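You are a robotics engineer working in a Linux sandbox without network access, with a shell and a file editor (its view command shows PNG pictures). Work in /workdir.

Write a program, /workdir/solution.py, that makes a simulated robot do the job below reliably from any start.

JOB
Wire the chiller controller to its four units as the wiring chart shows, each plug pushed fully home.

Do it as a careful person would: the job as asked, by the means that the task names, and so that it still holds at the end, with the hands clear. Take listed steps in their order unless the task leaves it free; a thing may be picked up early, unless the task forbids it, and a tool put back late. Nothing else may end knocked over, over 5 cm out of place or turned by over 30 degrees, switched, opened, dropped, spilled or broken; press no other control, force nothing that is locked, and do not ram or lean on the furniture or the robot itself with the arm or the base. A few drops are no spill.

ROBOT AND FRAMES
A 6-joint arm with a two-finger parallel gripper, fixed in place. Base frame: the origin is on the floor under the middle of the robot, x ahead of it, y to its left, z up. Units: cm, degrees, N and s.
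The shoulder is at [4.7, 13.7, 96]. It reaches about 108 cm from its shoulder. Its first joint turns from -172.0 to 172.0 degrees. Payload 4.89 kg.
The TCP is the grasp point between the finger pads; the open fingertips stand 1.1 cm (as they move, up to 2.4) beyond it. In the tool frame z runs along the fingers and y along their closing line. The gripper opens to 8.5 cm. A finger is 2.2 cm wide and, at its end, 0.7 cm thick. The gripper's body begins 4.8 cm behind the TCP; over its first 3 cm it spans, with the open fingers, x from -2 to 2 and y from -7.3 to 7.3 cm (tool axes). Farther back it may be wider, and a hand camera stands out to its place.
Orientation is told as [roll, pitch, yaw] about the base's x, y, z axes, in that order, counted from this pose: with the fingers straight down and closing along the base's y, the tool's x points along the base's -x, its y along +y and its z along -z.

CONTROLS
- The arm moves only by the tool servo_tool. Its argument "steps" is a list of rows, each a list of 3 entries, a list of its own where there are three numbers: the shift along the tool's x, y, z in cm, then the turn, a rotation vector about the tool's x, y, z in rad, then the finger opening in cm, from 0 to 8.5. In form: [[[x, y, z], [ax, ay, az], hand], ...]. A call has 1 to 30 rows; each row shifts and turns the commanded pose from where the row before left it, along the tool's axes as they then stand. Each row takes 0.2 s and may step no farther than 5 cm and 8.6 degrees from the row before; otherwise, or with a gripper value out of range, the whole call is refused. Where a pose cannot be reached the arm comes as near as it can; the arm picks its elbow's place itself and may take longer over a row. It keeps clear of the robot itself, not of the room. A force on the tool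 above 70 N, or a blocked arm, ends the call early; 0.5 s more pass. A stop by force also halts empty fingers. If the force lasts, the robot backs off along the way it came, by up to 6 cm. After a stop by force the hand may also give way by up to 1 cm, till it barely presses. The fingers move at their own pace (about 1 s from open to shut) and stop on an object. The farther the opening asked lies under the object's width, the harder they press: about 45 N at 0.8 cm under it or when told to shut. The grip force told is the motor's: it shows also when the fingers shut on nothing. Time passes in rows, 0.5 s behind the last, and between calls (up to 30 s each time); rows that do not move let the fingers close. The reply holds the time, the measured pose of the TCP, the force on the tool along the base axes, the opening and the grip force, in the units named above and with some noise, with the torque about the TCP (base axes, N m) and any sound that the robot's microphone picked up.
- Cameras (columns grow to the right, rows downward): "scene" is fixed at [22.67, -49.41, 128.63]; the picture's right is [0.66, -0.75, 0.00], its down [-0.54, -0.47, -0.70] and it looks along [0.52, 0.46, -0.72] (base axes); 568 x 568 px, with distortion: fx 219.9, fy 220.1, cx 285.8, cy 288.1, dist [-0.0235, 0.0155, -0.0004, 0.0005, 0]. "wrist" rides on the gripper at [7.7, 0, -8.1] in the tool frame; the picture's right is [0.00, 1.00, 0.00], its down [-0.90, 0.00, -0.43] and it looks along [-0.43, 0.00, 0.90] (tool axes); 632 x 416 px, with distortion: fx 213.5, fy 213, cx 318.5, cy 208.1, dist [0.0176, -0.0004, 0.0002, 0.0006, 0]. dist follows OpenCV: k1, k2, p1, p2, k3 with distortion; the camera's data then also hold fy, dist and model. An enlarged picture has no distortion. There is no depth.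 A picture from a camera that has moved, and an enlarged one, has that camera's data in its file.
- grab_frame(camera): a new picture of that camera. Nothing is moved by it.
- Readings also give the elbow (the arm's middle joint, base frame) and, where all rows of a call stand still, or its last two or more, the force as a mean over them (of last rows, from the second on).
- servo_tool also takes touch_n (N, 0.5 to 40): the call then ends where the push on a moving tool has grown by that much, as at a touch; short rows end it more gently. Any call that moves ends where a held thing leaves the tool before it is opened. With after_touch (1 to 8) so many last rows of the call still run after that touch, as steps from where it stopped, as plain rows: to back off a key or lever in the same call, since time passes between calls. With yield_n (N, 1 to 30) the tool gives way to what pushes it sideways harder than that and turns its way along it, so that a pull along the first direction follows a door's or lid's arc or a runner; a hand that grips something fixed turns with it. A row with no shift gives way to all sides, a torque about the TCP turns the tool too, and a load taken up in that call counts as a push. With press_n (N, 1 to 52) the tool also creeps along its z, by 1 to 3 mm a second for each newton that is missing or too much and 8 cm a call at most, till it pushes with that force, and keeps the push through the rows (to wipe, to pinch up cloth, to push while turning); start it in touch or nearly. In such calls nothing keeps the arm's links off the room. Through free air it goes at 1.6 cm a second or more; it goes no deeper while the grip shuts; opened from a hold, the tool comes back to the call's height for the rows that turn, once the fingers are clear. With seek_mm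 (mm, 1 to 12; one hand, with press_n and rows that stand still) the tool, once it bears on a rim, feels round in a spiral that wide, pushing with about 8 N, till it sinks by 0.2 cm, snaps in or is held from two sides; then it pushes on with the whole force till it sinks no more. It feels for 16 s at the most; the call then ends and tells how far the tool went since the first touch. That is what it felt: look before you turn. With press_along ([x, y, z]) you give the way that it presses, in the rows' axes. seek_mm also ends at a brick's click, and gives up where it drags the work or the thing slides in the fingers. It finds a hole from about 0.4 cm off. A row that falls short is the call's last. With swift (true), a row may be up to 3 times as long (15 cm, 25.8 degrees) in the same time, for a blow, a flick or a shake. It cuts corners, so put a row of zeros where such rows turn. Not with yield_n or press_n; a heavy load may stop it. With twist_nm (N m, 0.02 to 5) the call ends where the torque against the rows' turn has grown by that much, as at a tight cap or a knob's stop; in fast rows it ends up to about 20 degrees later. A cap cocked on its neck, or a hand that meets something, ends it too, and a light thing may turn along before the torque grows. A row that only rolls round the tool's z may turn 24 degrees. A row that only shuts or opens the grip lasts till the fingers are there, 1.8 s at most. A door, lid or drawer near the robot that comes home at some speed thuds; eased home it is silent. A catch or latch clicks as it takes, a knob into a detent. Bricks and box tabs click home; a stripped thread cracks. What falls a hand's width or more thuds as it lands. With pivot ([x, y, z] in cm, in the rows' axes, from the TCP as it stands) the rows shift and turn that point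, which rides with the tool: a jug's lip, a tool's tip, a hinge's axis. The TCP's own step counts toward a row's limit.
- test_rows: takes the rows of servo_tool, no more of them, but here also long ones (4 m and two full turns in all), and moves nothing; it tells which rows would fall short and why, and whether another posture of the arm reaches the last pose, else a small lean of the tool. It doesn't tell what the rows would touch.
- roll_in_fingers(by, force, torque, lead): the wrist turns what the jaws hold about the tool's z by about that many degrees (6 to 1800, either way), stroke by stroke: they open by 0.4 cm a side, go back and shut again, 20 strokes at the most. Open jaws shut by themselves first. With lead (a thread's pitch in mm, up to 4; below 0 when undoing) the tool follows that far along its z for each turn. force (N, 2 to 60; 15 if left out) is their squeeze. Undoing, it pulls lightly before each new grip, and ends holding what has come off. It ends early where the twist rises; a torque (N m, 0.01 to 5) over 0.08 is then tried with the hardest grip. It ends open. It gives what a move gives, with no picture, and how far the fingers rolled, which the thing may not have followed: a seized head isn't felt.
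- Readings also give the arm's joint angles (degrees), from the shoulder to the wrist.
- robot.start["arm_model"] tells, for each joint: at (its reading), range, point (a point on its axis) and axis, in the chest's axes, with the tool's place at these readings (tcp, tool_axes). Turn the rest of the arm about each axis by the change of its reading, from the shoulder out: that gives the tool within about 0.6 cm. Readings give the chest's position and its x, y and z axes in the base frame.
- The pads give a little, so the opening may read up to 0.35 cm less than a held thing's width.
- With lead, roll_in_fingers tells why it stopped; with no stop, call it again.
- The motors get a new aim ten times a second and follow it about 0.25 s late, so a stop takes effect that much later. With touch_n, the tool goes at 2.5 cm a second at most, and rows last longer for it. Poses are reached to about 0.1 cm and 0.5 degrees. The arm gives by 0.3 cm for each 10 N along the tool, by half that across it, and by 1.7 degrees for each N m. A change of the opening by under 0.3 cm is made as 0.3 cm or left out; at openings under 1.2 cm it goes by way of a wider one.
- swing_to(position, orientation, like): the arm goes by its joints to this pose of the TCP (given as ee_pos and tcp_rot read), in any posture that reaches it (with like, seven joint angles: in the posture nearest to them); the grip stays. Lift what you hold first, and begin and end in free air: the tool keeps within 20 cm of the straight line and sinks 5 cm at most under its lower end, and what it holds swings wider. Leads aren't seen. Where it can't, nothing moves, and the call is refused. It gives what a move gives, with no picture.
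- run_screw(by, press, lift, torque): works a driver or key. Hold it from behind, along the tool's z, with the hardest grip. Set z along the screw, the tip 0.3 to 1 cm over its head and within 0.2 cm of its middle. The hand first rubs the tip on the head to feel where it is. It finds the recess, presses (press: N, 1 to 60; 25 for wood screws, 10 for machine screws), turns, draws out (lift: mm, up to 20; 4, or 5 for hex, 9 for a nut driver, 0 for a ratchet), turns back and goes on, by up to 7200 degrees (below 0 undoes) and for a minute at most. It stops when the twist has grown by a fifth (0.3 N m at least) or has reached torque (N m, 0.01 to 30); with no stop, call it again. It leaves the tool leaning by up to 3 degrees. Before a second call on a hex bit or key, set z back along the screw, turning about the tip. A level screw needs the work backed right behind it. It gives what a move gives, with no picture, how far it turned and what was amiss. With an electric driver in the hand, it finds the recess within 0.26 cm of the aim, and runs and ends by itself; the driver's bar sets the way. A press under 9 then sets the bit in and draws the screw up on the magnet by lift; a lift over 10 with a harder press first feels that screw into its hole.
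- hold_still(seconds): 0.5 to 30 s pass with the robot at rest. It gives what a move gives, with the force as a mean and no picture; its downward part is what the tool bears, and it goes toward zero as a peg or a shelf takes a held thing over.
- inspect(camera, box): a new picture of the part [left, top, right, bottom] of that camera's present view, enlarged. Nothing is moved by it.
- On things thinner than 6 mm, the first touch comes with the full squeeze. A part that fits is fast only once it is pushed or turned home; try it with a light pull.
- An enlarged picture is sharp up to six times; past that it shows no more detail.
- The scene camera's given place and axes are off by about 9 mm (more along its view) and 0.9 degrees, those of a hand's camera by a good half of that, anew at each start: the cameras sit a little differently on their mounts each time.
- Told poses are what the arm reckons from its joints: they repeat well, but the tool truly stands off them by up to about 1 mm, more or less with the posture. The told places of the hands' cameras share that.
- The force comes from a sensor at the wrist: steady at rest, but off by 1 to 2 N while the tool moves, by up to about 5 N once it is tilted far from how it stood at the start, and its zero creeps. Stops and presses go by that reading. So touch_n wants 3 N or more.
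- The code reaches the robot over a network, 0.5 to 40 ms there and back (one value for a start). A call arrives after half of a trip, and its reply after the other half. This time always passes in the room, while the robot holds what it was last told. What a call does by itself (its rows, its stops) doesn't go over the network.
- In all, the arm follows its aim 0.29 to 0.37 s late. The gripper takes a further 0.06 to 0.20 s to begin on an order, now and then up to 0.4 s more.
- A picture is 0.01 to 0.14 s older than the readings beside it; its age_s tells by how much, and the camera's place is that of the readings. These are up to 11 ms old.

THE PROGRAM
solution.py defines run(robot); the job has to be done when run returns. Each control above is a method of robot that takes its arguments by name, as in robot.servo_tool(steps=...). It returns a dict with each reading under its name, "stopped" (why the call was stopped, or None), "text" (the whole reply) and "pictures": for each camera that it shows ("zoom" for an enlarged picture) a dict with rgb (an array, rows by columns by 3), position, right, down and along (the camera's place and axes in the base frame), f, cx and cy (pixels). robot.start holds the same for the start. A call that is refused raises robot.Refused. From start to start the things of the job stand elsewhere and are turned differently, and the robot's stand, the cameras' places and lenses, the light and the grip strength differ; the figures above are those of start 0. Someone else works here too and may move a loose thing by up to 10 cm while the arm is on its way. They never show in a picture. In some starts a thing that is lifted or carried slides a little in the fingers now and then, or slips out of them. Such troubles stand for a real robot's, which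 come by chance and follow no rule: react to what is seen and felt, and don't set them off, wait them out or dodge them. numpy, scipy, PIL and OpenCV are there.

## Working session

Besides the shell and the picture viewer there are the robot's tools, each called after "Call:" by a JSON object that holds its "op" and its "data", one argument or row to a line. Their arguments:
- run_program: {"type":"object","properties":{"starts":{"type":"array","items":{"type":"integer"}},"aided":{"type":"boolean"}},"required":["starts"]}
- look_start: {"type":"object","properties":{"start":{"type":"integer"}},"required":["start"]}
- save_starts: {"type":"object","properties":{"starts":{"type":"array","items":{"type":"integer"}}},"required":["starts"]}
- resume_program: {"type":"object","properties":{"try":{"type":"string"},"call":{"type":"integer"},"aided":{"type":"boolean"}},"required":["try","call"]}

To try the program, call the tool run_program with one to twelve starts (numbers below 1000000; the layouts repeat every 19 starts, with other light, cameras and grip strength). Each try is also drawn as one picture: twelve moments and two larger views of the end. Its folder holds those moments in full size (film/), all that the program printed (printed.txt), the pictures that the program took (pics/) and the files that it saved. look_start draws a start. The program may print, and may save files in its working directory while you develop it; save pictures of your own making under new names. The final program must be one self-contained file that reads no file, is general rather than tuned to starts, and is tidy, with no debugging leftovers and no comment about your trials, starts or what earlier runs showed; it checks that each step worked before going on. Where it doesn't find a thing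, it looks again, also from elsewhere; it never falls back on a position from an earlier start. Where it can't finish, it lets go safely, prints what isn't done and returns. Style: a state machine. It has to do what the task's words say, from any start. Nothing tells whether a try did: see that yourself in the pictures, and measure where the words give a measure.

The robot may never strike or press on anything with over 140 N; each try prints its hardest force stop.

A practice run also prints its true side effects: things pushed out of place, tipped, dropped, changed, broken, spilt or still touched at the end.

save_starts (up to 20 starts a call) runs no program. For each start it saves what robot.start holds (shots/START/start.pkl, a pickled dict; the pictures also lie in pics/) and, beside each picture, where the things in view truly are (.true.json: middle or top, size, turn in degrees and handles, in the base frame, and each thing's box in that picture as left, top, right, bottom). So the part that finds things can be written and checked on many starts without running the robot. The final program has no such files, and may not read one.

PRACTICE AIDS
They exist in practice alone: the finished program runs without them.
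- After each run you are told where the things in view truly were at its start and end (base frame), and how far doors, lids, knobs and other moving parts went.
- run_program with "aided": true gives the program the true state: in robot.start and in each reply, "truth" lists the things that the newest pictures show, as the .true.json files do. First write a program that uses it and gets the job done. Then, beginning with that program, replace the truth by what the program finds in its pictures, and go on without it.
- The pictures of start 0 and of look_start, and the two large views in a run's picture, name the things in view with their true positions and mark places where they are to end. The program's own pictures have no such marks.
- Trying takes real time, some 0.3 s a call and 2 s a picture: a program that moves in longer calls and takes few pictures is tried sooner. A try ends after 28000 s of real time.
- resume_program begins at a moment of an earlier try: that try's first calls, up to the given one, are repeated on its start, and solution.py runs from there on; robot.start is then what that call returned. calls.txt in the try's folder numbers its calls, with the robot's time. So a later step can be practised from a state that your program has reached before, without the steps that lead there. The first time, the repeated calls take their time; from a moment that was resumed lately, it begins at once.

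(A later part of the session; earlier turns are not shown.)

```bash
cd /workdir && cat src/h_job.py
```

```text
class Socket:
    """A port of the controller or a unit's socket, and the lead that belongs in it."""

    def __init__(self, place, is_port):
        self.place, self.is_port = place, is_port
        self.colour = None
        self.filled = self.stands_off = False
        self.further_pushes = 0

    def __str__(self):
        return f"the {self.colour} lead's plug at {'the controller' if self.is_port else 'its unit'}"

    def plug(self, gap=0.0):
        """The socket's plug, with that gap between its body and the face."""
        return Plug(self.colour, self.place - (BODY_HALF[0] + gap) * AHEAD, np.eye(3))


class Wiring:
    """The job as a state machine: each state is a method that returns the next one."""

    def __init__(self, robot):
        self.robot = robot
        self.arm = Arm(robot)
        self.setbacks, self.moves = Counter(), 0

        # The equipment: sockets (ports first), where pictures showed them, and obstacles.
        self.sockets, self.sightings, self.blocks = [], [], []

        # The last survey, and how often it has been repeated for a missing lead.
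        self.bench, self.loose, self.searches = None, [], 0

        # What has been tried: plugs that failed, spots pinched, leads drawn back and leads put down.
        self.awkward, self.pinched, self.drawn, self.shifts = [], [], set(), Counter()

        # The plug in work: its close pictures, its grasp and its pose in the tool frame while held.
        self.plug = self.views = self.grasp = self.held = None

        # Where it goes: a socket and the pose aimed at there, or a spot on the bench; and its lead's course.
        self.target = self.aimed = self.spot = self.course = None

    def run(self):
        state = self.find_controller
        try:
            while state:
                state = state()
        except (Trouble, self.robot.Refused, ValueError, cv2.error) as trouble:
            print("Stopped:", trouble)
            self.withdraw()
        self.report()

    def setback(self, what, allowed):
        """Count a step that didn't work, and give up if it happens too often."""
        self.setbacks[what] += 1
        if self.setbacks[what] > allowed:
            raise Trouble(what)

    def travel(self, place, axes):
        """Move the empty hand through free air."""
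        if not self.arm.reach(place, axes):
            self.arm.move(self.arm.place + 4 * UP)
            self.setback("something is in the arm's way", 6)

    # Getting to know the bench.

    def find_controller(self):
        arm, scene = self.arm, self.robot.start["pictures"]["scene"]
        heading = bearing_of_leads(View(scene, white=white_of(scene)))
        heading = bearing(arm.place) if heading is None else heading
        for turn, radius in ((0, 46), (0, 58), (20, 50), (-20, 50), (-45, 50), (-20, 38), (20, 38), (45, 50)):
            self.travel(*pose_with_camera_at(turned(heading + turn) @ [radius, 0, 118], heading + turn, 26))
            for middle, yaw in dark_boxes(arm.look()):
                self.travel(*pose_facing(middle, 42, yaw, 20))
                view = arm.look(middle, 2.4)
                for slant in (0, -20, 20):
                    row = find_port_row(view, middle, yaw + slant)
                    if row:
                        arm.set_frame(row[0] - SOCKET_HEIGHT * UP, row[1])
                        self.sockets = [Socket(place, True) for place in ports_about(SOCKET_HEIGHT * UP, 0)]
                        return self.calibrate
        raise Trouble("the controller wasn't found")

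    def sight(self, view, indices):
        """Note where the picture shows these sockets."""
        for index in indices:
            socket = self.sockets[index]
            marks = socket_marks(view, socket.place, socket.is_port, 1.5, 1.5)
            if marks and marks[0][0] > 0.7:
                self.sightings.append((view.picture, index, marks[0][1]))

    def refine(self):
        """Fit the camera's mount, the sockets and the bench frame to all sightings. False if they don't do."""
        if min(Counter(index for _, index, _ in self.sightings)[index] for index in range(len(self.sockets))) < 2:
            return False
        self.arm.mount, places, miss = adjust(self.arm, self.sightings, [socket.place for socket in self.sockets])
        origin, yaw = places[:4].mean(axis=0) - SOCKET_HEIGHT * UP, bearing(places[0] - places[3]) - 90
        self.arm.set_frame(origin, yaw)
        for socket, place in zip(self.sockets, places):
            socket.place = (place - origin) @ turned(yaw)
        return miss < 1.0

    def calibrate(self):
        middle = SOCKET_HEIGHT * UP
        self.sightings = []
        for yaw, lean, distance in ((0, 20, 27), (-35, 20, 26), (0, 42, 26), (35, 20, 26), (0, 0, 25), (0, 20, 22)):
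            self.travel(*pose_facing(middle, distance, yaw, lean))
            self.sight(self.arm.look(middle, distance / 8), range(4))
            if len(self.sightings) == 4:
                self.recentre_ports()
        if self.refine():
            return self.find_units
        self.setback("the ports can't be made out", 2)
        return self.calibrate

    def recentre_ports(self):
        """Put the ports on the lines of sight of the first close picture."""
        for picture, index, pixel in self.sightings:
            self.sockets[index].place = self.arm.view(picture).meet(pixel, 0, 0.0)[0]

    def find_units(self):
        arm, again = self.arm, self.setbacks["the units weren't found"]
        self.sockets, self.sightings = self.sockets[:4], [seen for seen in self.sightings if seen[1] < 4]
        marks = []
        for side in (1, -1):
            self.travel(*pose_with_camera_at(np.array([-28.0, side * (12 + 6 * again), 30 - 3 * again]), 0, 42))
            middle = np.array([0, side * 28, SOCKET_HEIGHT])
            view = arm.look(middle, 2.4)
            marks += [(score, view.meet(pixel, 0, 0.0)[0])
                      for score, pixel in socket_marks(view, middle, False, 17, 0.7, step=0.05)]
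        likeliest = sorted(marks, key=lambda mark: -mark[0])[:4]
        places = sorted((place for _, place in likeliest), key=lambda place: -place[1])
        self.sockets += [Socket(place, False) for place in places]
        for index, socket in list(enumerate(self.sockets))[4:]:
            for yaw, lean in ((-22, 20), (0, 32), (22, 20)):
                self.travel(*pose_facing(socket.place, 24, yaw, lean))
                self.sight(arm.look(socket.place + UP, 5), [index])
        if len(places) == 4 and self.refine():
            self.blocks = equipment_blocks([socket.place for socket in self.sockets[4:]])
            return self.read_chart
        self.setback("the units weren't found", 3)
        return self.find_units

    def read_chart(self):
        arm, again = self.arm, self.setbacks["the chart can't be read"]
        ports, units = self.sockets[:4], self.sockets[4:]
        if again:
            self.sightings = []
            for index, socket in enumerate(self.sockets):
                self.travel(*pose_facing(socket.place, 22 + again, 8 * (again - 2), 36))
                self.sightings.append((arm.look(socket.place + UP, 4.5).picture, index, None))
        prints = [print_over_socket(self.head_on_view(index), socket.place, socket.is_port)
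                  for index, socket in enumerate(self.sockets)]
        self.travel(*pose_with_camera_at(np.array([-26.0 + 2 * again, 3.0 * again * (-1) ** again, 32]), 0, 45))
        rows = chart_rows(arm.look(np.array([14.0, 0, 14]), 2.2))
        numbers = rows and pair_up([row[1] for row in rows], prints[:4], (16, 24))
        names = rows and pair_up([row[2] for row in rows], prints[4:], (128, 16))
        if not (numbers and names):
            self.setback("the chart can't be read", 4)
            return self.read_chart
        for (colour, _, _), port, unit in zip(rows, numbers, names):
            ports[port].colour = units[unit].colour = colour
        arm.grip(3.2)
        return self.survey

    def head_on_view(self, index):
        views = [self.arm.view(picture) for picture, seen, _ in self.sightings if seen == index]
        return max(views, key=lambda view: view.axes[0, 2])

    # Deciding what to do next.

    def sockets_of(self, colour):
        return [socket for socket in self.sockets if socket.colour == colour]

    def open_sockets(self, colour):
        return [socket for socket in self.sockets_of(colour) if not socket.filled]

    def seated_plugs(self):
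        return [socket.plug() for socket in self.sockets if socket.filled]

    def loose_of(self, colour):
        return [plug for plug in self.loose if plug.colour == colour]

    def loose_colours(self):
        return [colour for colour in HUE_BANDS if self.loose_of(colour)]

    def others_than(self, plug):
        return [other for other in self.loose + self.seated_plugs() if not other.is_near(plug, 1.45)]

    def obstacles(self, plug):
        """The equipment and all plugs but this one."""
        return self.blocks + [plug_block(other) for other in self.others_than(plug)]

    def partner_of(self, plug):
        """Where the lead's other plug is, as far as that is known."""
        return next((other.place for other in self.others_than(plug) if other.colour == plug.colour), plug.place)

    def failures_at(self, plug):
        return sum(other.is_near(plug, 2.0) for other in self.awkward)

    def cable_to_come(self, colour):
        return hanging_cable(*(socket.place for socket in self.sockets_of(colour)))

    def gaps_between_boxes(self):
        first, second, third, fourth = (socket.place[1] for socket in self.sockets[4:])
        edge = (CONTROLLER_SIZE[1] - UNIT_SIZE[1]) / 2
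        return [(first + second) / 2, (second + edge) / 2, (third - edge) / 2, (third + fourth) / 2]

    def survey(self):
        """Look down on the bench: which plugs are in their sockets, and where do the others lie?

        While a lead's plugs are missing, look from other places, and take less certain sightings too."""
        back, outward, zoom = ((15, 0, 1.8), (7, 0, 1.6), (22, 11, 1.5))[self.searches % 3]
        views = []
        for y in sorted(self.gaps_between_boxes(), key=lambda y: -y * self.arm.place[1]):
            eye = np.array([-back, y + np.sign(y) * outward * (abs(y) > 15), 43.0])
            self.travel(*self.arm.within_reach(*pose_with_camera_at(eye, 0, -6)))
            views.append(self.arm.look(eye * [1, 1, 0], zoom))
        self.bench = BenchMap(views, self.arm.base)
        for socket in self.sockets:
            view = self.bench.view_of(socket.place)
            if socket.filled and not self.searches and not shows_plug(view, socket.plug()):
                socket.filled = False
        found = [(merit - 0.01 * abs(plug.place[1] - view.eye[1]), plug) for view in views
                 for merit, plug in loose_plugs(view, self.seated_plugs(), self.blocks)
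                 if merit > 0.45 - 0.06 * self.searches]
        self.loose = []
        for _, plug in distinct(found):
            if len(self.loose_of(plug.colour)) < len(self.open_sockets(plug.colour)):
                self.loose.append(plug)
        if self.searches < 3 and any(self.open_sockets(colour) and not self.loose_of(colour) for colour in HUE_BANDS):
            self.searches += 1
            return self.survey
        self.searches = 0
        return self.choose

    def best_plug_of(self, colour):
        def awkwardness(plug):
            return (2 * self.failures_at(plug) + 3 * is_covered(self.bench.view_of(plug.place), plug)
                    + 0.5 * self.bench.unfitness(plug)[self.bench.cells(plug.place)] + (plug.yaw / 90) ** 2)

        return min(self.loose_of(colour), key=awkwardness)

    def plan(self):
        """The order to wire the leads in, and the lead to lay aside first (or None).

        No loose lead should get under a fitted one, and a lead is only lifted once nothing lies on it."""
        colours = self.loose_colours()
        movable = [colour for colour in colours if len(self.open_sockets(colour)) == 2 and self.shifts[colour] < 3]
        on_top = {colour: [other for other in movable if other != colour and self.bench.lies_on(other, colour)]
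                  for colour in colours}
        crossed = {colour: [other for other in movable if self.bench.is_crossed(other, self.cable_to_come(colour))]
                   for colour in colours}

        def errands_for(order):
            """For each lead in turn, those that have to be laid aside before it, upper ones first."""
            gone, errands = [], []
            for lead in order:
                pending = [other for other in crossed[lead] + on_top[lead] if other != lead]
                pending += [upper for other in pending if other not in gone for upper in on_top[other]]
                errands.append(sorted(set(pending) - set(gone), key=lambda other: (len(on_top[other]), other)))
                gone += [*errands[-1], lead]
            return errands

        def cost(order):
            stuck = min(self.failures_at(plug) for plug in self.loose_of(order[0])) > 2
            begun = len(self.open_sockets(order[0])) == 1
            errands = errands_for(order)
            return sum(map(len, errands)) + 0.01 * len(errands[0]) + (20 if stuck else -10 * begun)

        order = min(itertools.permutations(colours), key=cost)
        return order, next(iter(errands_for(order)[0]), None)

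    def choose(self):
        """Pick the next plug and where it goes: into a socket (target) or to a place on the bench (spot).

        A lead that is loose at both ends also gets a course to be laid along."""
        self.target = self.spot = self.course = None
        if all(socket.filled for socket in self.sockets):
            return self.check
        self.moves += 1
        if self.moves > MOST_MOVES:
            raise Trouble("the wiring takes too many moves")
        if not self.loose:
            self.setback("a plug can't be found", 2)
            return self.survey
        order, in_the_way = self.plan()
        colour = in_the_way or order[0]
        self.plug, sockets = self.best_plug_of(colour), self.open_sockets(colour)
        if in_the_way:
            self.head_aside()
        else:
            self.target = sockets[0]
            if len(sockets) == 2:
                self.course = self.bench.course_to(colour, sockets[0].place, sockets[1].place, order)
        return self.study

    def head_aside(self, tether=0.0):
        """Give the chosen lead a course out of the others' way; it is held that far behind its plug."""
        colour, colours = self.plug.colour, self.loose_colours()
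        coming = [self.cable_to_come(other) for other in colours if other != colour]
        self.course = _, bend, end = self.bench.course_aside(colour, colours, coming, tether)
        place = end + (bend - end) * tether / LEG_LENGTH + BODY_HALF[2] * UP
        self.target, self.spot = None, Plug(colour, place, turned(bearing(end - bend)))
< truncated lines 305-330 >
...hed))
        return self.pinch if self.grasp else self.failed_at_plug("the fingers don't get to a plug")

    def best_of(self, options):
        """The cheapest of the grasps (cost, grasp) that the arm can make, or None."""
        obstacles = self.obstacles(self.plug)
        for _, grasp in sorted(options, key=lambda option: option[0]):
            if (abs(grasp.yaw) < WRIST_TURN and self.arm.excess(grasp.place, grasp.axes) < REACH_RESERVE
                    and hand_clearance(grasp.place, grasp.axes, grasp.opening, obstacles) > 0.25):
                return grasp
        return None

    def turn_round(self):
        """A plug that points backwards is taken from the front, and first laid down turned round."""
        goal, partner = (self.target or self.spot).place, self.partner_of(self.plug)
        place = self.bench.clear_place(self.plug, self.plug.place, partner)
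        self.target = self.course = None
        self.spot = Plug(self.plug.colour, place, turned(np.copysign(55, goal[1] - partner[1])))
        return self.pick_up

    def failed_at_plug(self, what):
        self.awkward.append(self.plug)
        self.setback(what, 20)
        return self.rise

    def hover(self):
        self.arm.opening = self.grasp.opening
        self.travel(*self.arm.within_reach(self.grasp.place + 17 * UP, self.grasp.axes))
        self.travel(self.grasp.place + 4.5 * UP, self.grasp.axes)

    def descend(self):
        """Lower the open fingers to the grasp. False if they don't get there."""
        arm, grasp = self.arm, self.grasp
        arm.reach(grasp.place + 2.8 * UP, grasp.axes, within=0.15, step=1.0, touch_n=8)
        if arm.is_at(grasp.place + 2.8 * UP, grasp.axes, 0.4):
            arm.move(grasp.place, step=0.4, touch_n=5)
        return arm.is_at(grasp.place, grasp.axes, 0.45)

    def holding(self):
        return self.grasp.widths[0] < self.arm.width < self.grasp.widths[1]

    def grip_plug(self):
        """Shut the fingers on the plug. If they don't hold it, open them again and return False."""
        self.held = self.grasp.aligned.relative_to(self.arm.place, self.arm.axes)
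        self.held.place[1] = 0.0
        self.arm.grip(0)
        if not self.holding():
            self.let_go(self.grasp.opening)
        return self.held is not None

    def pick_up(self):
        self.hover()
        close = self.arm.look(self.plug.place, 5.0)
        plug = fit_plug([*self.views, close], self.plug, RESTING_SPREAD)[0]
        plug, confirmed = fit_plug([close], plug, SETTLED_SPREAD, (0.25, 0.12))
        self.grasp = Grasp(plug, **self.grasp.style)
        if confirmed < 0.4 or not self.descend():
            return self.failed_at_plug("the fingers don't get to a plug")
        if not self.grip_plug():
            return self.failed_at_plug("a plug can't be gripped")
        return self.carry if self.course is None else self.hoist

    def pinch(self):
        """Take the lead by its cone or cable, where the plug can't be gripped as it lies.

        A free lead slides as a whole: that gets it away from the equipment, but only hoisting untangles it."""
        colour = self.plug.colour
        self.pinched.append(self.grasp.plug.place)
        self.setback("the plugs can't be laid clear", 25)
        self.hover()
        if not self.descend():
            return self.failed_at_plug("the fingers don't get to a plug")
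        if not self.grip_plug():
            return self.failed_at_plug("a plug can't be gripped")
        if self.course is None or self.plug.place[0] > LAYING_AREA[0][1] and colour not in self.drawn:
            self.drawn.add(colour)
            return self.pull_out
        self.head_aside(self.grasp.tether)
        return self.hoist

    def pull_out(self):
        """Draw the plug over the bench to a clear place."""
        arm, grasp = self.arm, self.grasp
        start, end = grasp.place + 1.0 * UP, grasp.place + 1.0 * UP + self.bench.best_draw(self.plug, grasp.plug)
        if not arm.follow([(start, grasp.axes), (end, grasp.axes)], step=0.8, touch_n=SNAG_FORCE):
            back = start - arm.place
            arm.move(arm.place + back * min(2.5 / np.linalg.norm(back), 1), step=0.8, touch_n=SNAG_FORCE)
        self.let_go(2.6)
        return self.rise

    def let_go(self, opening):
        self.arm.grip(opening)
        self.held = None

    def lift_hand(self):
        """Raise the empty hand; if a cable hangs on it, give way to the cable until it slides off."""
        arm = self.arm
        for _ in range(8):
            if arm.place[2] > 17 or arm.move(arm.place * [1, 1, 0] + 18 * UP, step=1.0, touch_n=SNAG_FORCE):
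                return True
            pull = arm.force * [1, 1, 0]
            aside = arm.place + 3 * pull / max(np.linalg.norm(pull), 2.0)
            if hand_clearance(aside, arm.axes, arm.opening, self.blocks) > 0.5:
                arm.move(aside, step=0.6, touch_n=SNAG_FORCE)
        return False

    def rise(self):
        if not self.lift_hand():
            raise Trouble("the hand is caught in the leads")
        return self.survey

    # Carrying a plug.

    def pose_for(self, plug):
        """The hand's pose that puts the held plug where the given one is."""
        axes = plug.axes @ self.held.axes.T
        return plug.place - axes @ self.held.place, axes

    def arrival(self):
        """Where carrying ends: before the socket or over the spot."""
        if self.target:
            return self.target.plug(PIN_LENGTH + STANDOFF)
        return Plug(self.spot.colour, self.spot.place + 2.5 * UP, self.spot.axes)

    def carry_along(self, poses, then):
        if self.arm.follow(poses, step=1.0, turn=4.0, touch_n=SNAG_FORCE) and self.arm.is_at(*poses[-1], 1.5):
            return then
        self.arm.grip(0)
        if not self.holding():
            return self.lost_plug
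        self.awkward.append(self.plug)
        self.setback("the plugs can't be carried to their places", 15)
        return self.give_up_plug

    def carry(self):
        """Take the plug a short way, over the fitted cables."""
        start, start_axes = self.arm.goal, self.arm.goal_axes
        end, axes = self.pose_for(self.arrival())
        height = min(CARRY_HEIGHT, max(start[2] + 3, end[2] + 1) + 0.6 * np.linalg.norm(end - start))
        first, last = (np.array([min(place[0], CARRY_LANE), place[1], height])
                       for place in (0.85 * start + 0.15 * end, 0.1 * start + 0.9 * end))
        halfway = turned((bearing(-axes[:, 0]) - bearing(-start_axes[:, 0])) / 2) @ start_axes
        path = [(start + 3 * UP, start_axes), (first, start_axes), ((first + last) / 2, halfway), (last, axes),
                (end + 2 * UP, axes), (end, axes)]
        return self.carry_along(path, self.aim if self.target else self.lay_down)

    def pose_over(self, point, height, hanging=1.0, yaw=0.0):
        """The hand's pose that lets the cable hang down on the point, with the plug's nose up and outward.

        As hanging goes from 1 to 0, the plug comes to be level, at that yaw and right over the point.
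        Near the robot the nose is raised less, to leave room for the wrist."""
        yaw += hanging * (bearing(point - self.arm.base) - yaw)
        place = point * [1, 1, 0] + height * UP + hanging * HANG_BACK * heading_to(yaw)
        poses = [self.pose_for(Plug(self.held.colour, place, turned(yaw, pitch)))
                 for pitch in np.linspace(hanging * HOIST_PITCH, 0, 10)]
        return self.arm.within_reach(*min(poses, key=lambda pose: self.arm.excess(*pose)))

    def hoist(self):
        """Peel the lead off the bench, towards its other plug, until it hangs free."""
        arm, start, partner = self.arm, self.grasp.plug.place, self.partner_of(self.plug)
        path = [(arm.goal + 3 * UP, arm.goal_axes)]
        for share, height, hanging, back in ((0.2, 17, 0.4, 14), (0.7, 34, 1, 12), (1, HOIST_HEIGHT, 1, 9)):
            point = start + share * (partner - start)
            path.append(self.pose_over(np.minimum(point, [-back, np.inf, 0]), height, hanging, self.grasp.yaw))
        return self.carry_along(path, self.lay_out)

    def lay_out(self):
        """Set the hanging plug down at the course's start, and pay the cable out along it."""
        (free, bend, _), end = self.course, self.arrival()
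        path = [self.pose_over(free, HOIST_HEIGHT)]
        for laid in np.linspace(0, 1.8, 7):
            point = free + laid * (bend - free) if laid < 1 else bend + (laid - 1) * (end.place - bend)
            height = end.place[2] + (1 - laid / 2) * CABLE_LENGTH - min(2 - laid, 1) * self.grasp.tether
            path.append(self.pose_over(point, height, min((2 - laid) / 1.2, 1), end.yaw))
        return self.carry_along([*path, self.pose_for(end)], self.aim if self.target else self.lay_down)

    def lost_plug(self):
        self.let_go(3.2)
        self.setback("the plugs keep slipping out of the fingers", 20)
        return self.rise

    def give_up_plug(self):
        """Take the held plug to a clear place nearby, to be picked up afresh."""
        arm = self.arm
        now, partner = self.held.moved(arm.place, arm.axes), self.partner_of(self.plug)
        towards = (partner - now.place) * [1, 1, 0]
        wish = now.place + 3 * towards / max(np.linalg.norm(towards), 3.0)
        place = self.bench.clear_place(self.plug, wish, partner)
        self.target, self.spot = None, Plug(now.colour, place, turned(now.yaw))
        for _ in range(3):
            if arm.move(*self.pose_for(self.arrival()), step=1.0, turn=4.0, touch_n=SNAG_FORCE + 2):
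                break
        return self.lay_down

    def lay_down(self):
        """Lower the held plug, and let go once it is down."""
        arm = self.arm
        place, axes = self.pose_for(self.spot)
        for _ in range(3):
            arm.move(np.append(arm.goal[:2], place[2]), axes, step=0.5, touch_n=4)
            if arm.place[2] < place[2] + 3:
                self.shifts[self.held.colour] += 1
                self.let_go(2.8)
                return self.rise
        self.setback("the plugs can't be put down", 8)
        return self.give_up_plug

    # Plugging it in.

    def aim(self):
        """See how the plug sits in the fingers, and just where the socket is."""
        arm, socket = self.arm, self.target
        if not self.holding():
            return self.lost_plug
        expected = self.held.moved(arm.place, arm.axes)
        view = arm.look(expected.at([-0.4, 0, 0]), 3.8)
        shape = PLUG_ON_SIDE if arm.width > BODY_HALF[1] + BODY_HALF[2] else UPRIGHT_PLUG
        plug, confirmed = fit_plug([view], expected, HELD_SPREAD, shape=shape)
        self.held = plug.relative_to(arm.place, arm.axes)
        marks = socket_marks(view, socket.place, socket.is_port, 0.12, 0.12)
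        seen = view.meet(marks[0][1], 0, socket.place[0])[0] if marks and marks[0][0] > 0.7 else socket.place
        self.aimed = Plug(socket.colour, socket.plug().place + seen - socket.place, np.eye(3))
        if confirmed < 0.45:
            self.setback("the plugs don't sit right in the fingers", 15)
            return self.give_up_plug
        return self.enter

    def gap(self):
        """How far the held plug's body is from the socket's face."""
        return self.aimed.place[0] - self.held.moved(self.arm.place, self.arm.axes).place[0]

    def enter(self):
        arm = self.arm
        home, axes = self.pose_for(self.aimed)
        arm.reach(home - (PIN_LENGTH + 0.5) * AHEAD, axes, within=0.1, step=0.4, touch_n=6)
        arm.move(arm.goal + (self.gap() - 0.8) * AHEAD, step=0.15)
        return self.push_home

    def push(self):
        """Push on in short steps, giving way sideways, and ease off again. True if the plug snapped in.

        After the snap the plug still slides against friction, so the push is made harder than it was till then."""
        arm, snapped, idle, enough = self.arm, False, self.arm.force[0], HARDEST_PUSH
        for _ in range(20):
            push = idle - arm.force[0]
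            on_face = push > 10 and self.gap() > PIN_LENGTH - 0.2
            if push > enough or on_face or self.gap() < -0.55:
                break
            arm.move(arm.goal + 0.2 * AHEAD + GIVE / 2 * arm.force * [0, 1, 1], rest=3)
            if arm.heard("snap"):
                snapped, enough = True, min(max(push, 15) + 8, HARDEST_PUSH)
        for _ in range(2):
            arm.move(arm.goal + GIVE * (arm.force + 2 * AHEAD) * [1, 0.4, 0.4], step=0.3, rest=3)
        return snapped

    def push_home(self):
        if self.push():
            self.target.filled = True
            return self.release
        self.arm.move(self.arm.goal - (PIN_LENGTH + STANDOFF) * AHEAD, step=0.4)
        self.setback("the plugs don't go home", 12)
        return self.give_up_plug

    def release(self):
        arm = self.arm
        self.let_go(2.7)
        arm.move(arm.goal - 3 * arm.goal_axes[:, 2], step=0.6, touch_n=SNAG_FORCE)
        return self.rise

    # Ending.

    def check(self):
        """Look closely at every plug in its socket."""
        for socket in sorted(self.sockets, key=lambda socket: -socket.place[1] * np.sign(self.arm.place[1])):
            home = socket.plug()
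            view = self.look_down(home.place, home.place, 6)
            fits = [fit_plug([view], socket.plug(gap), SEATED_SPREAD) for gap in (0.0, 0.6)]
            plug, confirmed = max(fits, key=lambda fit: round(fit[1], 1))
            socket.filled = shows_plug(view, plug)
            socket.stands_off = home.place[0] - plug.place[0] > WIDEST_SEATED_GAP
            if socket.filled and socket.stands_off and socket.further_pushes < 2:
                socket.further_pushes += 1
                self.plug, self.target = plug, socket
                return self.push_again
        return None if all(socket.filled for socket in self.sockets) else self.survey

    def push_again(self):
        """Grip a plug that stands off its socket and push it home."""
        self.grasp, self.aimed = Grasp(self.plug, opening=2.7), self.target.plug()
        self.hover()
        if self.descend():
            self.target.filled = self.grip_plug()
        if self.held:
            self.push()
        return self.release

    def withdraw(self):
        """Put down what is in the hand, and take the hand clear."""
        with suppress(Trouble, self.robot.Refused):
            if self.held:
                self.give_up_plug()
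                self.lay_down()
        if self.held:
            self.let_go(self.grasp.opening)
        if self.blocks:
            self.lift_hand()

    def report(self):
        if not any(socket.colour for socket in self.sockets):
            print("Not done: none of the leads is wired")
        for socket in self.sockets:
            if socket.colour and (socket.stands_off or not socket.filled):
                print("Not done:", socket, "isn't fully home" if socket.filled else "isn't in")


def run(robot):
    Wiring(robot).run()
```

```bash
cd /workdir && cat src/g_grasps.py
```

```text
def block_points(x, y, z, spacing):
    ranges = [np.linspace(low, high, int(np.ceil((high - low) / spacing)) + 1) for low, high in (x, y, z)]
    return np.array(list(itertools.product(*ranges)))


@cache
def hand_points(opening):
    """Points that fill the hand and the gap between its fingers, in the tool frame."""
    def across(half):
        return -half, half

    return np.vstack([block_points(across(1.1), across(opening / 2 + 0.75), (0.5, FINGER_LENGTH), 0.6),
                      block_points(across(1.3), across(opening / 2 + 1.5), (-1.4, 0.5), 1.0),
                      block_points(across(2.0), across(opening / 2 + 3.3), (-4.8, -1.4), 1.5),
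                      block_points(across(2.0), across(7.0), (-7.8, -4.8), 1.5),
                      block_points(across(4.2), across(4.2), (-20.0, -7.8), 3.0),
                      block_points((-6.7, -4.0), across(3.0), (-13.2, -9.8), 2.0),
                      block_points((5.7, 9.7), across(2.2), (-10.3, -6.3), 2.0)])


def upright_block(x, y, top):
    """An obstacle (middle, axes, half size) that stands on the bench."""
    low, high = np.array([x[0], y[0], -top]), np.array([x[1], y[1], top])
    return (low + high) / 2, np.eye(3), (high - low) / 2


def plug_block(plug):
    """The obstacle that a plug makes, with all that is under it."""
    middle = plug.at([(PIN_LENGTH - CONE_LENGTH) / 2, 0, 0]) * [1, 1, 0]
    half_length = BODY_HALF[0] + (PIN_LENGTH + CONE_LENGTH) / 2
    return middle, turned(plug.yaw), np.array([half_length - 0.3, BODY_HALF[1], plug.place[2] + BODY_HALF[2]])


def equipment_blocks(unit_sockets):
    depth, width, height = CONTROLLER_SIZE
    blocks = [upright_block((0, depth), (-width / 2, width / 2), height), upright_block(*CHART_BLOCK)]
    depth, width, height = UNIT_SIZE
    for x, y, _ in unit_sockets:
        blocks += [upright_block((x, x + depth), (y - width / 2, y + width / 2), height),
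                   upright_block((x + 2.5, x + depth), (y - 2.5, y + 2.5), UNIT_FITTING_HEIGHT)]
    return blocks


def clearance(points, blocks):
    return min(np.linalg.norm(np.maximum(np.abs((points - middle) @ axes) - half, 0), axis=1).min()
               for middle, axes, half in blocks)


def hand_clearance(place, axes, opening, blocks):
    return clearance(place + hand_points(opening) @ axes.T, blocks)


class Grasp:
    """A way to take a plug by its sides.

    front is where along the plug the fingers end, floor how far over the bench they
    stay, and twist how far the hand is turned from the plug, which the grip then turns."""

    widths = 1.25, 1.85
    tether = 0.0

    def __init__(self, plug, front=0.9, lean=20.0, twist=0.0, floor=0.2, opening=3.2):
        self.plug, self.opening = plug, opening
        self.style = dict(front=front, lean=lean, twist=twist, floor=floor, opening=opening)
        sine, cosine = np.sin(np.radians(lean)), np.cos(np.radians(lean))
        self.aligned = Plug(plug.colour, plug.place, turned(plug.yaw + wrapped(2 * twist) / 2, plug.pitch))
        frame = self.aligned.axes @ turned(180 * (abs(twist) > 90))
        self.axes = frame @ hand_axes(0, lean)
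        self.place = plug.place + frame @ [front - FINGER_LENGTH * sine - 1.1 * cosine, 0,
                                           floor + FINGER_LENGTH * cosine + 1.1 * sine - BODY_HALF[2]]
        self.place[2] += max(0.0, floor - self.fingertips()[..., 2].min())

    def fingertips(self):
        """Points of the area that the fingers' ends sweep as they shut."""
        return plane_grid(self.place + FINGER_LENGTH * self.axes[:, 2], self.axes[:, 0], self.axes[:, 1],
                          1.2, self.opening / 2 + 0.85, 0.1)

    @property
    def yaw(self):
        return bearing(-self.axes[:, 0])


class Pinch(Grasp):
    """A way to take a lead by its cone or cable, at a spot that is tether from the plug's middle."""

    widths = 0.08, 1.2

    def __init__(self, spot, tether, **style):
        super().__init__(spot, front=1.05, floor=0.08, **style)
        self.tether = tether
        self.aligned = Plug(spot.colour, spot.place, turned(self.yaw))


def clutter_round(view, plug, cable=()):
    """A mask of the leads in a picture, without this plug and the given points of its cable."""
    outline = np.zeros(view.grey.shape, np.uint8)
    scale = view.focal[0] / np.linalg.norm(plug.place - view.eye)
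    for surface in UPRIGHT_PLUG:
        cv2.fillConvexPoly(outline, cv2.convexHull(view.project(plug.at(surface)).round().astype(np.int32)), 1)
    if len(cable):
        cv2.polylines(outline, [view.project(cable).round().astype(np.int32)], False, 1, max(1, round(0.6 * scale)))
    own = view.masks[plug.colour] * cv2.dilate(outline, disc(0.45 * scale + 2))
    return sum(view.masks.values()) - own


def cable_behind(view, plug, length=16.0, step=0.5):
    """Points of the plug's cable, from the end of its cone on."""
    own = cv2.GaussianBlur(view.masks[plug.colour], (0, 0), 0.15 * view.focal[0] / view.eye[2])
    hidden = 0.4 * (sum(view.masks.values()) - view.masks[plug.colour])
    points, heading = [plug.at([-BODY_HALF[0] - CONE_LENGTH, 0, 0])], plug.yaw + 180
    bends = np.arange(-32, 33, 2.0)
    while len(points) * step < length:
        ways = np.array([turned(heading + bend)[:, 0] for bend in bends])
        probes = points[-1] + ways[:, None] * np.linspace(0.3, 1.6, 8)[None, :, None]
        score = view.sample(np.maximum(own, hidden), probes).mean(axis=1) - 0.002 * np.abs(bends)
        if score.max() < 0.25:
            break
        heading += bends[score.argmax()]
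        points.append(points[-1] + step * ways[score.argmax()])
    return np.array(points)


def share_on(view, clutter, grasp):
    """How much of the area that the fingers sweep is taken by leads."""
    return view.sample(clutter, grasp.fingertips() * [1, 1, 0] + 0.5 * UP).mean()


def is_covered(view, plug):
    top = plane_grid(plug.at([-0.2, 0, BODY_HALF[2]]), plug.axes[:, 0], plug.axes[:, 1], 1.2, 0.7, 0.1)
    return view.sample(clutter_round(view, plug), top).mean() > 0.03


def grasps_on(view, plug, turn):
    """(cost, grasp) for the ways to take the plug's body, from behind or (turn 180) from the front."""
    clutter = clutter_round(view, plug)
    jaws = (0, 3.2), (0, 2.5), (12, 3.2), (12, 2.8), (22, 3.5)
    for lean, (twist, opening), side in itertools.product((20, 27, 33), jaws, (-1, 1)):
        style = dict(lean=lean, twist=side * twist + turn, opening=opening)
        cost = 0.03 * (lean - 20) + 0.03 * twist + 0.4 * max(3.2 - opening, 0)
        taken = share_on(view, clutter, Grasp(plug, **style))
        if taken < 0.004:
            yield cost, Grasp(plug, **style)
        elif taken < 0.15:
            yield cost + 0.6 + 4 * taken, Grasp(plug, floor=0.55, **style)


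def pinches_on(view, plug, avoided):
    """(cost, pinch) for the ways to take the plug's cone or cable, best away from the avoided places."""
    cable = cable_behind(view, plug)
    clutter = clutter_round(view, plug, cable)
    for index in (0, *range(3, len(cable) - 2, 2)):
        yaw = bearing(cable[index - 2] - cable[index + 2]) if index else plug.yaw
        spot = Plug(plug.colour, np.append(cable[index, :2], BODY_HALF[2]), turned(yaw))
        tether = np.linalg.norm(spot.place - plug.place)
        tried = sum(np.linalg.norm(spot.place - place) < 1.8 for place in avoided)
        for lean, twist in itertools.product((10, 25), (0, -20, 20, -38, 38, 180)):
            skew = abs(wrapped(2 * twist)) / 2
            pinch = Pinch(spot, tether, lean=lean, twist=twist, opening=2.2 + 0.035 * skew)
            cost = 0.06 * index + 0.015 * skew + 0.02 * lean + 0.6 * (twist == 180) + 3 * tried
            yield cost + 50 * share_on(view, clutter, pinch), pinch


def hanging_cable(first, second):
    """Roughly where a lead's cable comes to lie between two sockets."""
    span = second[1] - first[1]
    depth = 2.0 + 0.5 * np.sqrt(max(CABLE_LENGTH ** 2 - span ** 2, 0))
    along, knots = np.linspace(0, 1, 161), [0, 0.06, 0.14, 0.42, 0.5, 0.58, 0.86, 0.94, 1]
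    x = np.interp(along, knots, [0, 5, 8, depth - 1, depth, depth - 1, 8, 5, 0])
    y = np.interp(along, knots, [0, 0, 0.04, 0.38, 0.5, 0.62, 0.96, 1, 1])
    return np.column_stack([-x, first[1] + span * y])


class BenchMap:
    """Where the leads lie, put together from pictures that look down on the bench."""

    STEP = 0.2

    def __init__(self, views, base):
        self.views, self.base = views, base
        self.grid = plane_grid(np.array([-18.0, 5, 0.5]), AHEAD, LEFT, 17.6, 50, self.STEP)
        self.nearest = np.argmin([np.abs(self.grid[..., 1] - view.eye[1]) for view in views], axis=0)
        masks = [view.colour_masks(0.36, slack=18) for view in views]
        self.leads = {colour: self.drawn([mask[colour] for mask in masks]) for colour in HUE_BANDS}

    def drawn(self, masks):
        layers = [view.sample(mask, self.grid) for view, mask in zip(self.views, masks)]
        return (np.choose(self.nearest, layers) > 0.4).astype(np.uint8)

    def cells(self, points):
        """Rows and columns of the map at these points."""
        columns, rows = np.round((np.asarray(points)[..., :2] - self.grid[0, 0, :2]) / self.STEP).astype(int).T
        return np.clip(rows, 0, self.grid.shape[0] - 1), np.clip(columns, 0, self.grid.shape[1] - 1)

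    def view_of(self, point):
        return min(self.views, key=lambda view: abs(view.eye[1] - point[1]))

    def cuts(self, upper, lower):
        """How often the upper lead cuts the lower one in two, as seen from above."""
        count, pieces, boxes, _ = cv2.connectedComponentsWithStats(self.leads[lower])
        large = (boxes[:, cv2.CC_STAT_AREA] * self.STEP ** 2 > 0.2) & (np.arange(count) > 0)
        near_lower = cv2.dilate(self.leads[lower], disc(3 / self.STEP))
        bridges = cv2.dilate(self.leads[upper], disc(0.6 / self.STEP)) & near_lower
        joined = cv2.connectedComponents(self.leads[lower] | bridges)[1]
        return large.sum() - len(np.unique(joined[large[pieces]]))

    def lies_on(self, upper, lower):
        return self.cuts(upper, lower) > self.cuts(lower, upper)

    def room(self, masks, cables=()):
        """For each cell, how far it is from what the masks show and from the cables."""
        taken = sum(masks, np.zeros(self.grid.shape[:2], np.uint8))
        for cable in cables:
            taken[self.cells(cable)] = 1
        return cv2.distanceTransform((taken == 0).astype(np.uint8), cv2.DIST_L2, 5) * self.STEP

    def is_crossed(self, colour, cable):
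        """Whether this lead lies where that cable is to come."""
        return np.sum(self.leads[colour] * (self.room([], [cable]) < 2.0)) * self.STEP ** 2 > 0.3

    def astray(self, places, radius=ARM_LENGTH + 3):
        """How far the places are outside the area for laying plugs, too near to the robot or beyond that radius."""
        low, high = np.transpose(LAYING_AREA)
        outside = np.abs(places[..., :2] - np.clip(places[..., :2], low, high)).sum(axis=-1)
        distance = np.linalg.norm((places - self.base)[..., :2], axis=-1)
        return outside + np.abs(distance - np.clip(distance, NEAREST_LAYING, radius))

    def unfitness(self, plug):
        """For each cell, how bad a place for this plug it is."""
        clutter = [clutter_round(view, plug, cable_behind(view, plug, 9.0)) for view in self.views]
        room = self.room([self.drawn(clutter)])
        return 2.0 * np.maximum(2.8 - room, 0) + np.maximum(4.0 - room, 0) + 3.0 * self.astray(self.grid)

    def clear_place(self, plug, wish, partner):
        """A clear place near the wish and within the cable's reach of the partner."""
        cost = self.unfitness(plug) + 0.2 * np.linalg.norm(self.grid - wish, axis=2)
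        cost += 0.7 * np.maximum(np.linalg.norm(self.grid - partner, axis=2) - SLACK_SPAN, 0)
        return np.append(self.grid[np.unravel_index(cost.argmin(), cost.shape)][:2], BODY_HALF[2])

    def course_costs(self, colour, courses, loose, coming):
        """How bad it is to lay a lead on each course: (free plug, bend, held plug).

        Its cable should miss the loose leads and the cables to come, its plugs the fitted leads too."""
        others = [other for other in HUE_BANDS if other != colour]
        cable_room = self.room([self.leads[other] for other in others if other in loose], coming)
        plug_room = self.room([self.leads[other] for other in others], coming)
        free, bend, held = courses.transpose(1, 0, 2)
        cost = 3.0 * self.astray(free) + 0.01 * np.abs([bearing(leg) for leg in free - bend])
        for share, end in itertools.product(np.linspace(0, 1, 12), (free, held)):
            cost += 0.06 * np.maximum(5.0 - cable_room[self.cells(bend + share * (end - bend))], 0) ** 2
        for share in (0.85, 1.0, 1.08):
            cost += 0.08 * np.maximum(5.0 - plug_room[self.cells(bend + share * (free - bend))], 0) ** 2
        return cost

    def course_aside(self, colour, loose, coming, tether):
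        """The best course for a lead that has to wait; its held plug may end up to tether off the course."""
        headings = np.arange(-100, 101, 10.0)
        choices = itertools.product((-29.0, -26.0), np.arange(*LAYING_AREA[1], 2.5), headings, headings)
        x, y, first, second = np.array([choice for choice in choices if abs(choice[2] - choice[3]) > 20]).T
        bend = np.column_stack([x, y, np.zeros_like(x)])
        free, held = bend + LEG_LENGTH * heading_to(first), bend + LEG_LENGTH * heading_to(second)
        courses = np.stack([free, bend, held], axis=1)
        astray = np.max([self.astray(held + side * tether * LEFT, ARM_LENGTH + 6) for side in (-1, 1)], axis=0)
        cost = self.course_costs(colour, courses, loose, coming) + 0.01 * np.abs(second) + 3.0 * astray
        return courses[np.argmin(cost)]

    def course_to(self, colour, port, unit, loose):
        """The best course for a lead whose held plug goes to the port and whose free one waits near the unit."""
        side = np.sign(unit[1] - port[1])
        swerve, heading = np.array(list(itertools.product(np.arange(-10, 31, 5.0), np.arange(20, 101, 5.0)))).T
        held = np.tile([-BODY_HALF[0], port[1], 0.0], (len(swerve), 1))
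        bend = held - LEG_LENGTH * heading_to(-side * swerve)
        courses = np.stack([bend + LEG_LENGTH * heading_to(side * heading), bend, held], axis=1)
        cost = self.course_costs(colour, courses, loose, ()) + 0.01 * np.abs(swerve - 10)
        return courses[np.argmin(cost + 0.05 * np.linalg.norm(courses[:, 0] - unit, axis=1))]

    def best_draw(self, plug, hold):
        """The shift of a hold on the plug's cable that draws the plug to a clear place."""
        unfitness, tether = self.unfitness(plug), np.linalg.norm(hold.place - plug.place)

        def cost(bend, length):
            end = hold.place - length * turned(hold.yaw + bend)[:, 0]
            away = plug.place - end
            landing = end + away * min(tether / np.linalg.norm(away), 1)
            astray = max(end[0] + 8, 0) + max(-28 - end[0], 0) + max(3.5 - np.linalg.norm(landing - plug.place), 0)
            return unfitness[self.cells(landing)] + 3 * astray + 0.12 * length + 0.015 * abs(bend)

        bend, length = min(itertools.product(range(-90, 91, 15), range(4, 17)), key=lambda option: cost(*option))
        return -length * turned(hold.yaw + bend)[:, 0]
```

```bash
cd /workdir && cat src/a_head.py src/c_arm.py && sed -n 300,335p src/h_job.py
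```

```text
"""Wire the chiller controller to its four units as the wiring chart shows.

The hand camera finds the controller, is calibrated on its ports, and reads the
chart and the units' labels. Then the leads are wired one by one. A lead is lifted
clear by one plug and laid down again on top of everything else, that plug going
into its port; then the other plug goes into its unit. Leads that would end up
under a fitted cable are laid aside first. At the end every plug is looked at.

Once the controller is found, everything is in the bench frame: the origin is on
the bench under the middle of the controller's front, x runs into the sockets,
y to the left and z up. Lengths are in cm, forces in N and angles in degrees.
"""
import itertools
from collections import Counter
from contextlib import suppress
from functools import cache, cached_property

import cv2
import numpy as np
from scipy.optimize import least_squares, linear_sum_assignment
from scipy.spatial.transform import Rotation

AHEAD, LEFT, UP = np.eye(3)

# The arm, and the hand in the tool frame.
ARM_LENGTH = 95.0
FOLDED_LENGTH = 36.0
SHOULDER_ROOM = 25.0
STAND_FRONT = 15.0
REACH_RESERVE = 3.0
WRIST_LENGTH = 22.0
CAMERA_PLACE = np.array([7.7, 0.0, -8.1])
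CAMERA_SIGHT = np.array([-0.43, 0.0, 0.903])
PICTURE_SIZE = np.array([632, 416])
FINGER_ROW = 235
WIDE_OPEN = 8.5
FINGER_LENGTH = 2.4
WRIST_TURN = 140.0
GIVE = 0.03

# The equipment.
ROUGH_BENCH_HEIGHT = 75.0
REACH = 115.0
CONTROLLER_SIZE = np.array([8.0, 19.0, 9.6])
UNIT_SIZE = np.array([7.5, 8.0, 8.0])
UNIT_FITTING_HEIGHT = 17.0
CHART_BLOCK = (9.0, 25.0), (-22.0, 22.0), 27.0
LAYING_AREA = (-27.0, -6.5), (-39.0, 50.0)
NEAREST_LAYING = 45.0
PORT_PITCH = 4.4
SOCKET_HEIGHT = 3.0
HUE_BANDS = {"red": (-14, 13), "yellow": (39, 68), "green": (110, 165), "blue": (208, 238)}

# A plug, about the middle of its body, with x towards the pin.
BODY_HALF = np.array([1.5, 0.8, 0.85])
BODY_ROUNDING = 0.3
PIN_LENGTH = 0.95
CONE_LENGTH = 1.2
CONE_RADII = (0.48, 0.3)

# A lead. It keeps a bend in its middle, so that it lies as a V of two legs.
CABLE_LENGTH = 42.0
LEG_LENGTH = 23.0
SLACK_SPAN = 27.0

# How far a plug may be from a guess, along and about its own axes.
LYING_SPREAD = (0.6, 0.6, 0.03, 1.0, 1.0, 15.0)
RESTING_SPREAD = (0.5, 0.5, 0.5, 12.0, 15.0, 10.0)
SETTLED_SPREAD = (0.2, 0.2, 0.03, 2.0, 1.0, 3.0)
HELD_SPREAD = (0.15, 0.15, 0.08, 1.0, 3.0, 1.5)
SEATED_SPREAD = (0.5, 0.1, 0.03, 5.0, 1.0, 2.0)

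# Carrying and pushing.
CARRY_LANE = -10.0
CARRY_HEIGHT = 13.0
HOIST_HEIGHT = 52.0
HOIST_PITCH = 45.0
HANG_BACK = 6.5
STANDOFF = 1.8
SNAG_FORCE = 6.0
HARDEST_PUSH = 46.0
WIDEST_SEATED_GAP = 0.13
MOST_MOVES = 100


class Trouble(Exception):
    """The job cannot go on."""


def turned(yaw=0.0, pitch=0.0, roll=0.0):
    """Axes turned left by yaw, nose up by pitch and about their x by roll."""
    return Rotation.from_euler("xyz", [roll, -pitch, yaw], degrees=True).as_matrix()


def hand_axes(yaw=0.0, lean=0.0):
    """Tool axes with the fingers down, the camera facing yaw and the hand leaning back."""
    return turned(yaw, lean) @ np.diag([-1.0, 1.0, -1.0])


def bearing(vector):
    return float(np.degrees(np.arctan2(vector[1], vector[0])))


def heading_to(angles):
    """Level unit vectors for bearings."""
    angles = np.radians(angles)
    return np.stack([np.cos(angles), np.sin(angles), np.zeros_like(angles)], axis=-1)


def wrapped(angle):
    return (angle + 180.0) % 360.0 - 180.0


def disc(diameter):
    size = int(round(diameter)) | 1
    return cv2.getStructuringElement(cv2.MORPH_ELLIPSE, (size, size))


class Arm:
    """Moves the hand to poses of the working frame and takes pictures in it."""

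    def __init__(self, robot):
        self.robot = robot
        self.reading = robot.start
        self.origin, self.frame = np.zeros(3), np.eye(3)
        self.mount = np.zeros(6)
        self.white = white_of(robot.start["pictures"]["wrist"])
        self.opening = min(float(self.reading["width"]), WIDE_OPEN)
        self.goal, self.goal_axes = self.place, self.axes
        self.lens = robot.start["pictures"]["wrist"]

    def set_frame(self, origin, yaw):
        """Work in a frame that is given in the present one."""
        turn = turned(yaw)
        self.goal, self.goal_axes = turn.T @ (self.goal - origin), turn.T @ self.goal_axes
        self.origin, self.frame = self.origin + self.frame @ origin, self.frame @ turn

    @property
    def place(self):
        return self.frame.T @ (np.array(self.reading["ee_pos"]) - self.origin)

    @property
    def axes(self):
        roll, pitch, yaw = self.reading["tcp_rot"]
        return self.frame.T @ turned(yaw, -pitch, roll) @ hand_axes()

    @property
    def force(self):
        return self.frame.T @ np.array(self.reading.get("mean force", self.reading["force"]))

    @property
    def width(self):
        return self.reading["width"]

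    @property
    def base(self):
        return self.frame.T @ (np.array(self.robot.start["chest position"]) - self.origin)

    def shift_into_reach(self, place, axes):
        """The level shift that leaves the wrist ahead of the stand, and neither too near nor too far for the arm."""
        x, y, z = self.frame @ (place - WRIST_LENGTH * axes[:, 2] - self.base)
        limits = np.sqrt(np.maximum(np.square([FOLDED_LENGTH, ARM_LENGTH]) - z ** 2, SHOULDER_ROOM ** 2))
        ahead = np.array([max(x, STAND_FRONT), y, 0.0])
        radius = np.linalg.norm(ahead)
        return self.frame.T @ (ahead * (np.clip(radius, *limits) / radius) - [x, y, 0.0])

    def excess(self, place, axes):
        """How far the pose is out of reach."""
        return np.linalg.norm(self.shift_into_reach(place, axes))

    def within_reach(self, place, axes):
        return place + self.shift_into_reach(place, axes), axes

    def rows_through(self, poses, step, turn):
        rows, place, axes = [], self.goal, self.goal_axes
        for next_place, next_axes in poses:
            spin = Rotation.from_matrix(axes.T @ next_axes).as_rotvec()
            count = max(np.linalg.norm(next_place - place) / step, np.degrees(np.linalg.norm(spin)) / turn)
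            count = max(1, int(np.ceil(count)))
            shift = (next_place - place) / count
            for _ in range(count):
                row = [(axes.T @ shift).tolist(), (spin / count).tolist(), self.opening]
                place, axes = place + shift, axes @ Rotation.from_rotvec(spin / count).as_matrix()
                rows.append((row, place, axes))
        return rows

    def still_row(self):
        return [[0.0, 0.0, 0.0], [0.0, 0.0, 0.0], self.opening]

    def follow(self, poses, step=4.0, turn=7.0, rest=2, **options):
        """Go through the poses in straight lines, as far as the arm reaches. False if the move was stopped."""
        rows = self.rows_through(poses, step, turn)
        per_call = 30 - rest
        for first in range(0, len(rows), per_call):
            part = rows[first:first + per_call]
            pause = [self.still_row()] * (rest if first + per_call >= len(rows) else 0)
            self.reading = self.robot.servo_tool(steps=[row for row, _, _ in part] + pause, **options)
            self.goal, self.goal_axes = part[-1][1:]
            if self.reading["stopped"] or "out of reach" in self.reading["text"]:
                self.goal, self.goal_axes = self.place, self.axes
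                break
        return not self.reading["stopped"]

    def move(self, place, axes=None, **options):
        return self.follow([(place, self.goal_axes if axes is None else axes)], **options)

    def reach(self, place, axes, within=0.3, **options):
        """Go to a pose in free air, and make up for what the arm fell short by. False if it was stopped."""
        for _ in range(2):
            self.goal, self.goal_axes = self.place, self.axes
            if not self.move(place, axes, **options):
                return False
            if self.is_at(place, axes, within):
                break
        return True

    def is_at(self, place, axes, within):
        askew = np.degrees(Rotation.from_matrix(axes.T @ self.axes).magnitude())
        return np.linalg.norm(self.place - place) < within and askew < 1.0 + 2 * within

    def grip(self, opening):
        self.opening = float(opening)
        self.reading = self.robot.servo_tool(steps=[self.still_row()] * 3)

    def heard(self, sound):
        return sound in str(self.reading.get("heard"))

    def view(self, picture):
        return View(picture, self.origin, self.frame, self.mount, self.white)

    def look(self, point=None, zoom=1.0):
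        """A hand camera picture, enlarged round the point if one is given."""
        if point is None:
            return self.view(self.robot.grab_frame(camera="wrist")["pictures"]["wrist"])
        sight = self.frame @ self.axes
        camera = dict(self.lens, position=self.origin + self.frame @ self.place + sight @ CAMERA_PLACE,
                      right=sight[:, 1], along=sight @ CAMERA_SIGHT, down=np.cross(sight @ CAMERA_SIGHT, sight[:, 1]))
        half = PICTURE_SIZE / zoom / 2
        middle = np.clip(self.view(camera).project(point), half, PICTURE_SIZE - half)
        box = [int(round(edge)) for edge in (*(middle - half), *(middle + half))]
        return self.view(self.robot.inspect(camera="wrist", box=box)["pictures"]["zoom"])


def pose_facing(point, distance, yaw=0.0, lean=20.0):
    """The hand's pose that has the point in the middle of the camera's picture."""
    axes = hand_axes(yaw, lean)
    return point - axes @ (CAMERA_PLACE + distance * CAMERA_SIGHT), axes


def pose_with_camera_at(eye, yaw=0.0, lean=0.0):
    axes = hand_axes(yaw, lean)
    return eye - axes @ CAMERA_PLACE, axes

        colour, colours = self.plug.colour, self.loose_colours()
        coming = [self.cable_to_come(other) for other in colours if other != colour]
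        self.course = _, bend, end = self.bench.course_aside(colour, colours, coming, tether)
        place = end + (bend - end) * tether / LEG_LENGTH + BODY_HALF[2] * UP
        self.target, self.spot = None, Plug(colour, place, turned(bearing(end - bend)))

    # Taking a plug.

    def look_down(self, eye, point, zoom):
        """An enlarged picture of the point, from about there but clear of the equipment."""
        self.travel(*self.arm.within_reach(*pose_with_camera_at(np.array([min(eye[0], -5.0), eye[1], 31.0]), 0, 8)))
        return self.arm.look(point, zoom)

    def study(self):
        """Look closely at the chosen plug, from its side and from above, and decide how to take it."""
        plug, failures = self.plug, self.failures_at(self.plug)
        side = np.sign(-plug.axes[:, 1] @ [2.0, 0.5 * np.sign(plug.place[1]), 0]) * (-1) ** (failures // 2)
        aslant = self.look_down(plug.at([-1, 17 * side, 0]), plug.place + UP, 4.5)
        above = self.look_down(plug.at([-2.5, 0, 0]), plug.at([-5, 0, 0]), 2.6)
        lying = fit_plug([above], plug, LYING_SPREAD)[0]
        if not shows_plug(above, lying) and not failures:
            return self.failed_at_plug("a plug doesn't lie as it seemed to")
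        self.views = [above, aslant]
        plug, confirmed = fit_resting_plug(self.views, lying)
        self.plug = plug = plug if confirmed > 0.45 else lying
        backwards = abs(plug.yaw) > WRIST_TURN - 5
        if confirmed > 0.45 and failures % 2 == 0 and not is_covered(above, plug):
            self.grasp = self.best_of(grasps_on(above, plug, 180 * backwards))
            if self.grasp:
                return self.turn_round if backwards else self.pick_up
        self.grasp = self.best_of(pinches_on(above, plug, self.pinched))
        return self.pinch if self.grasp else self.failed_at_plug("the fingers don't get to a plug")

    def best_of(self, options):
        """The cheapest of the grasps (cost, grasp) that the arm can make, or None."""
        obstacles = self.obstacles(self.plug)
```

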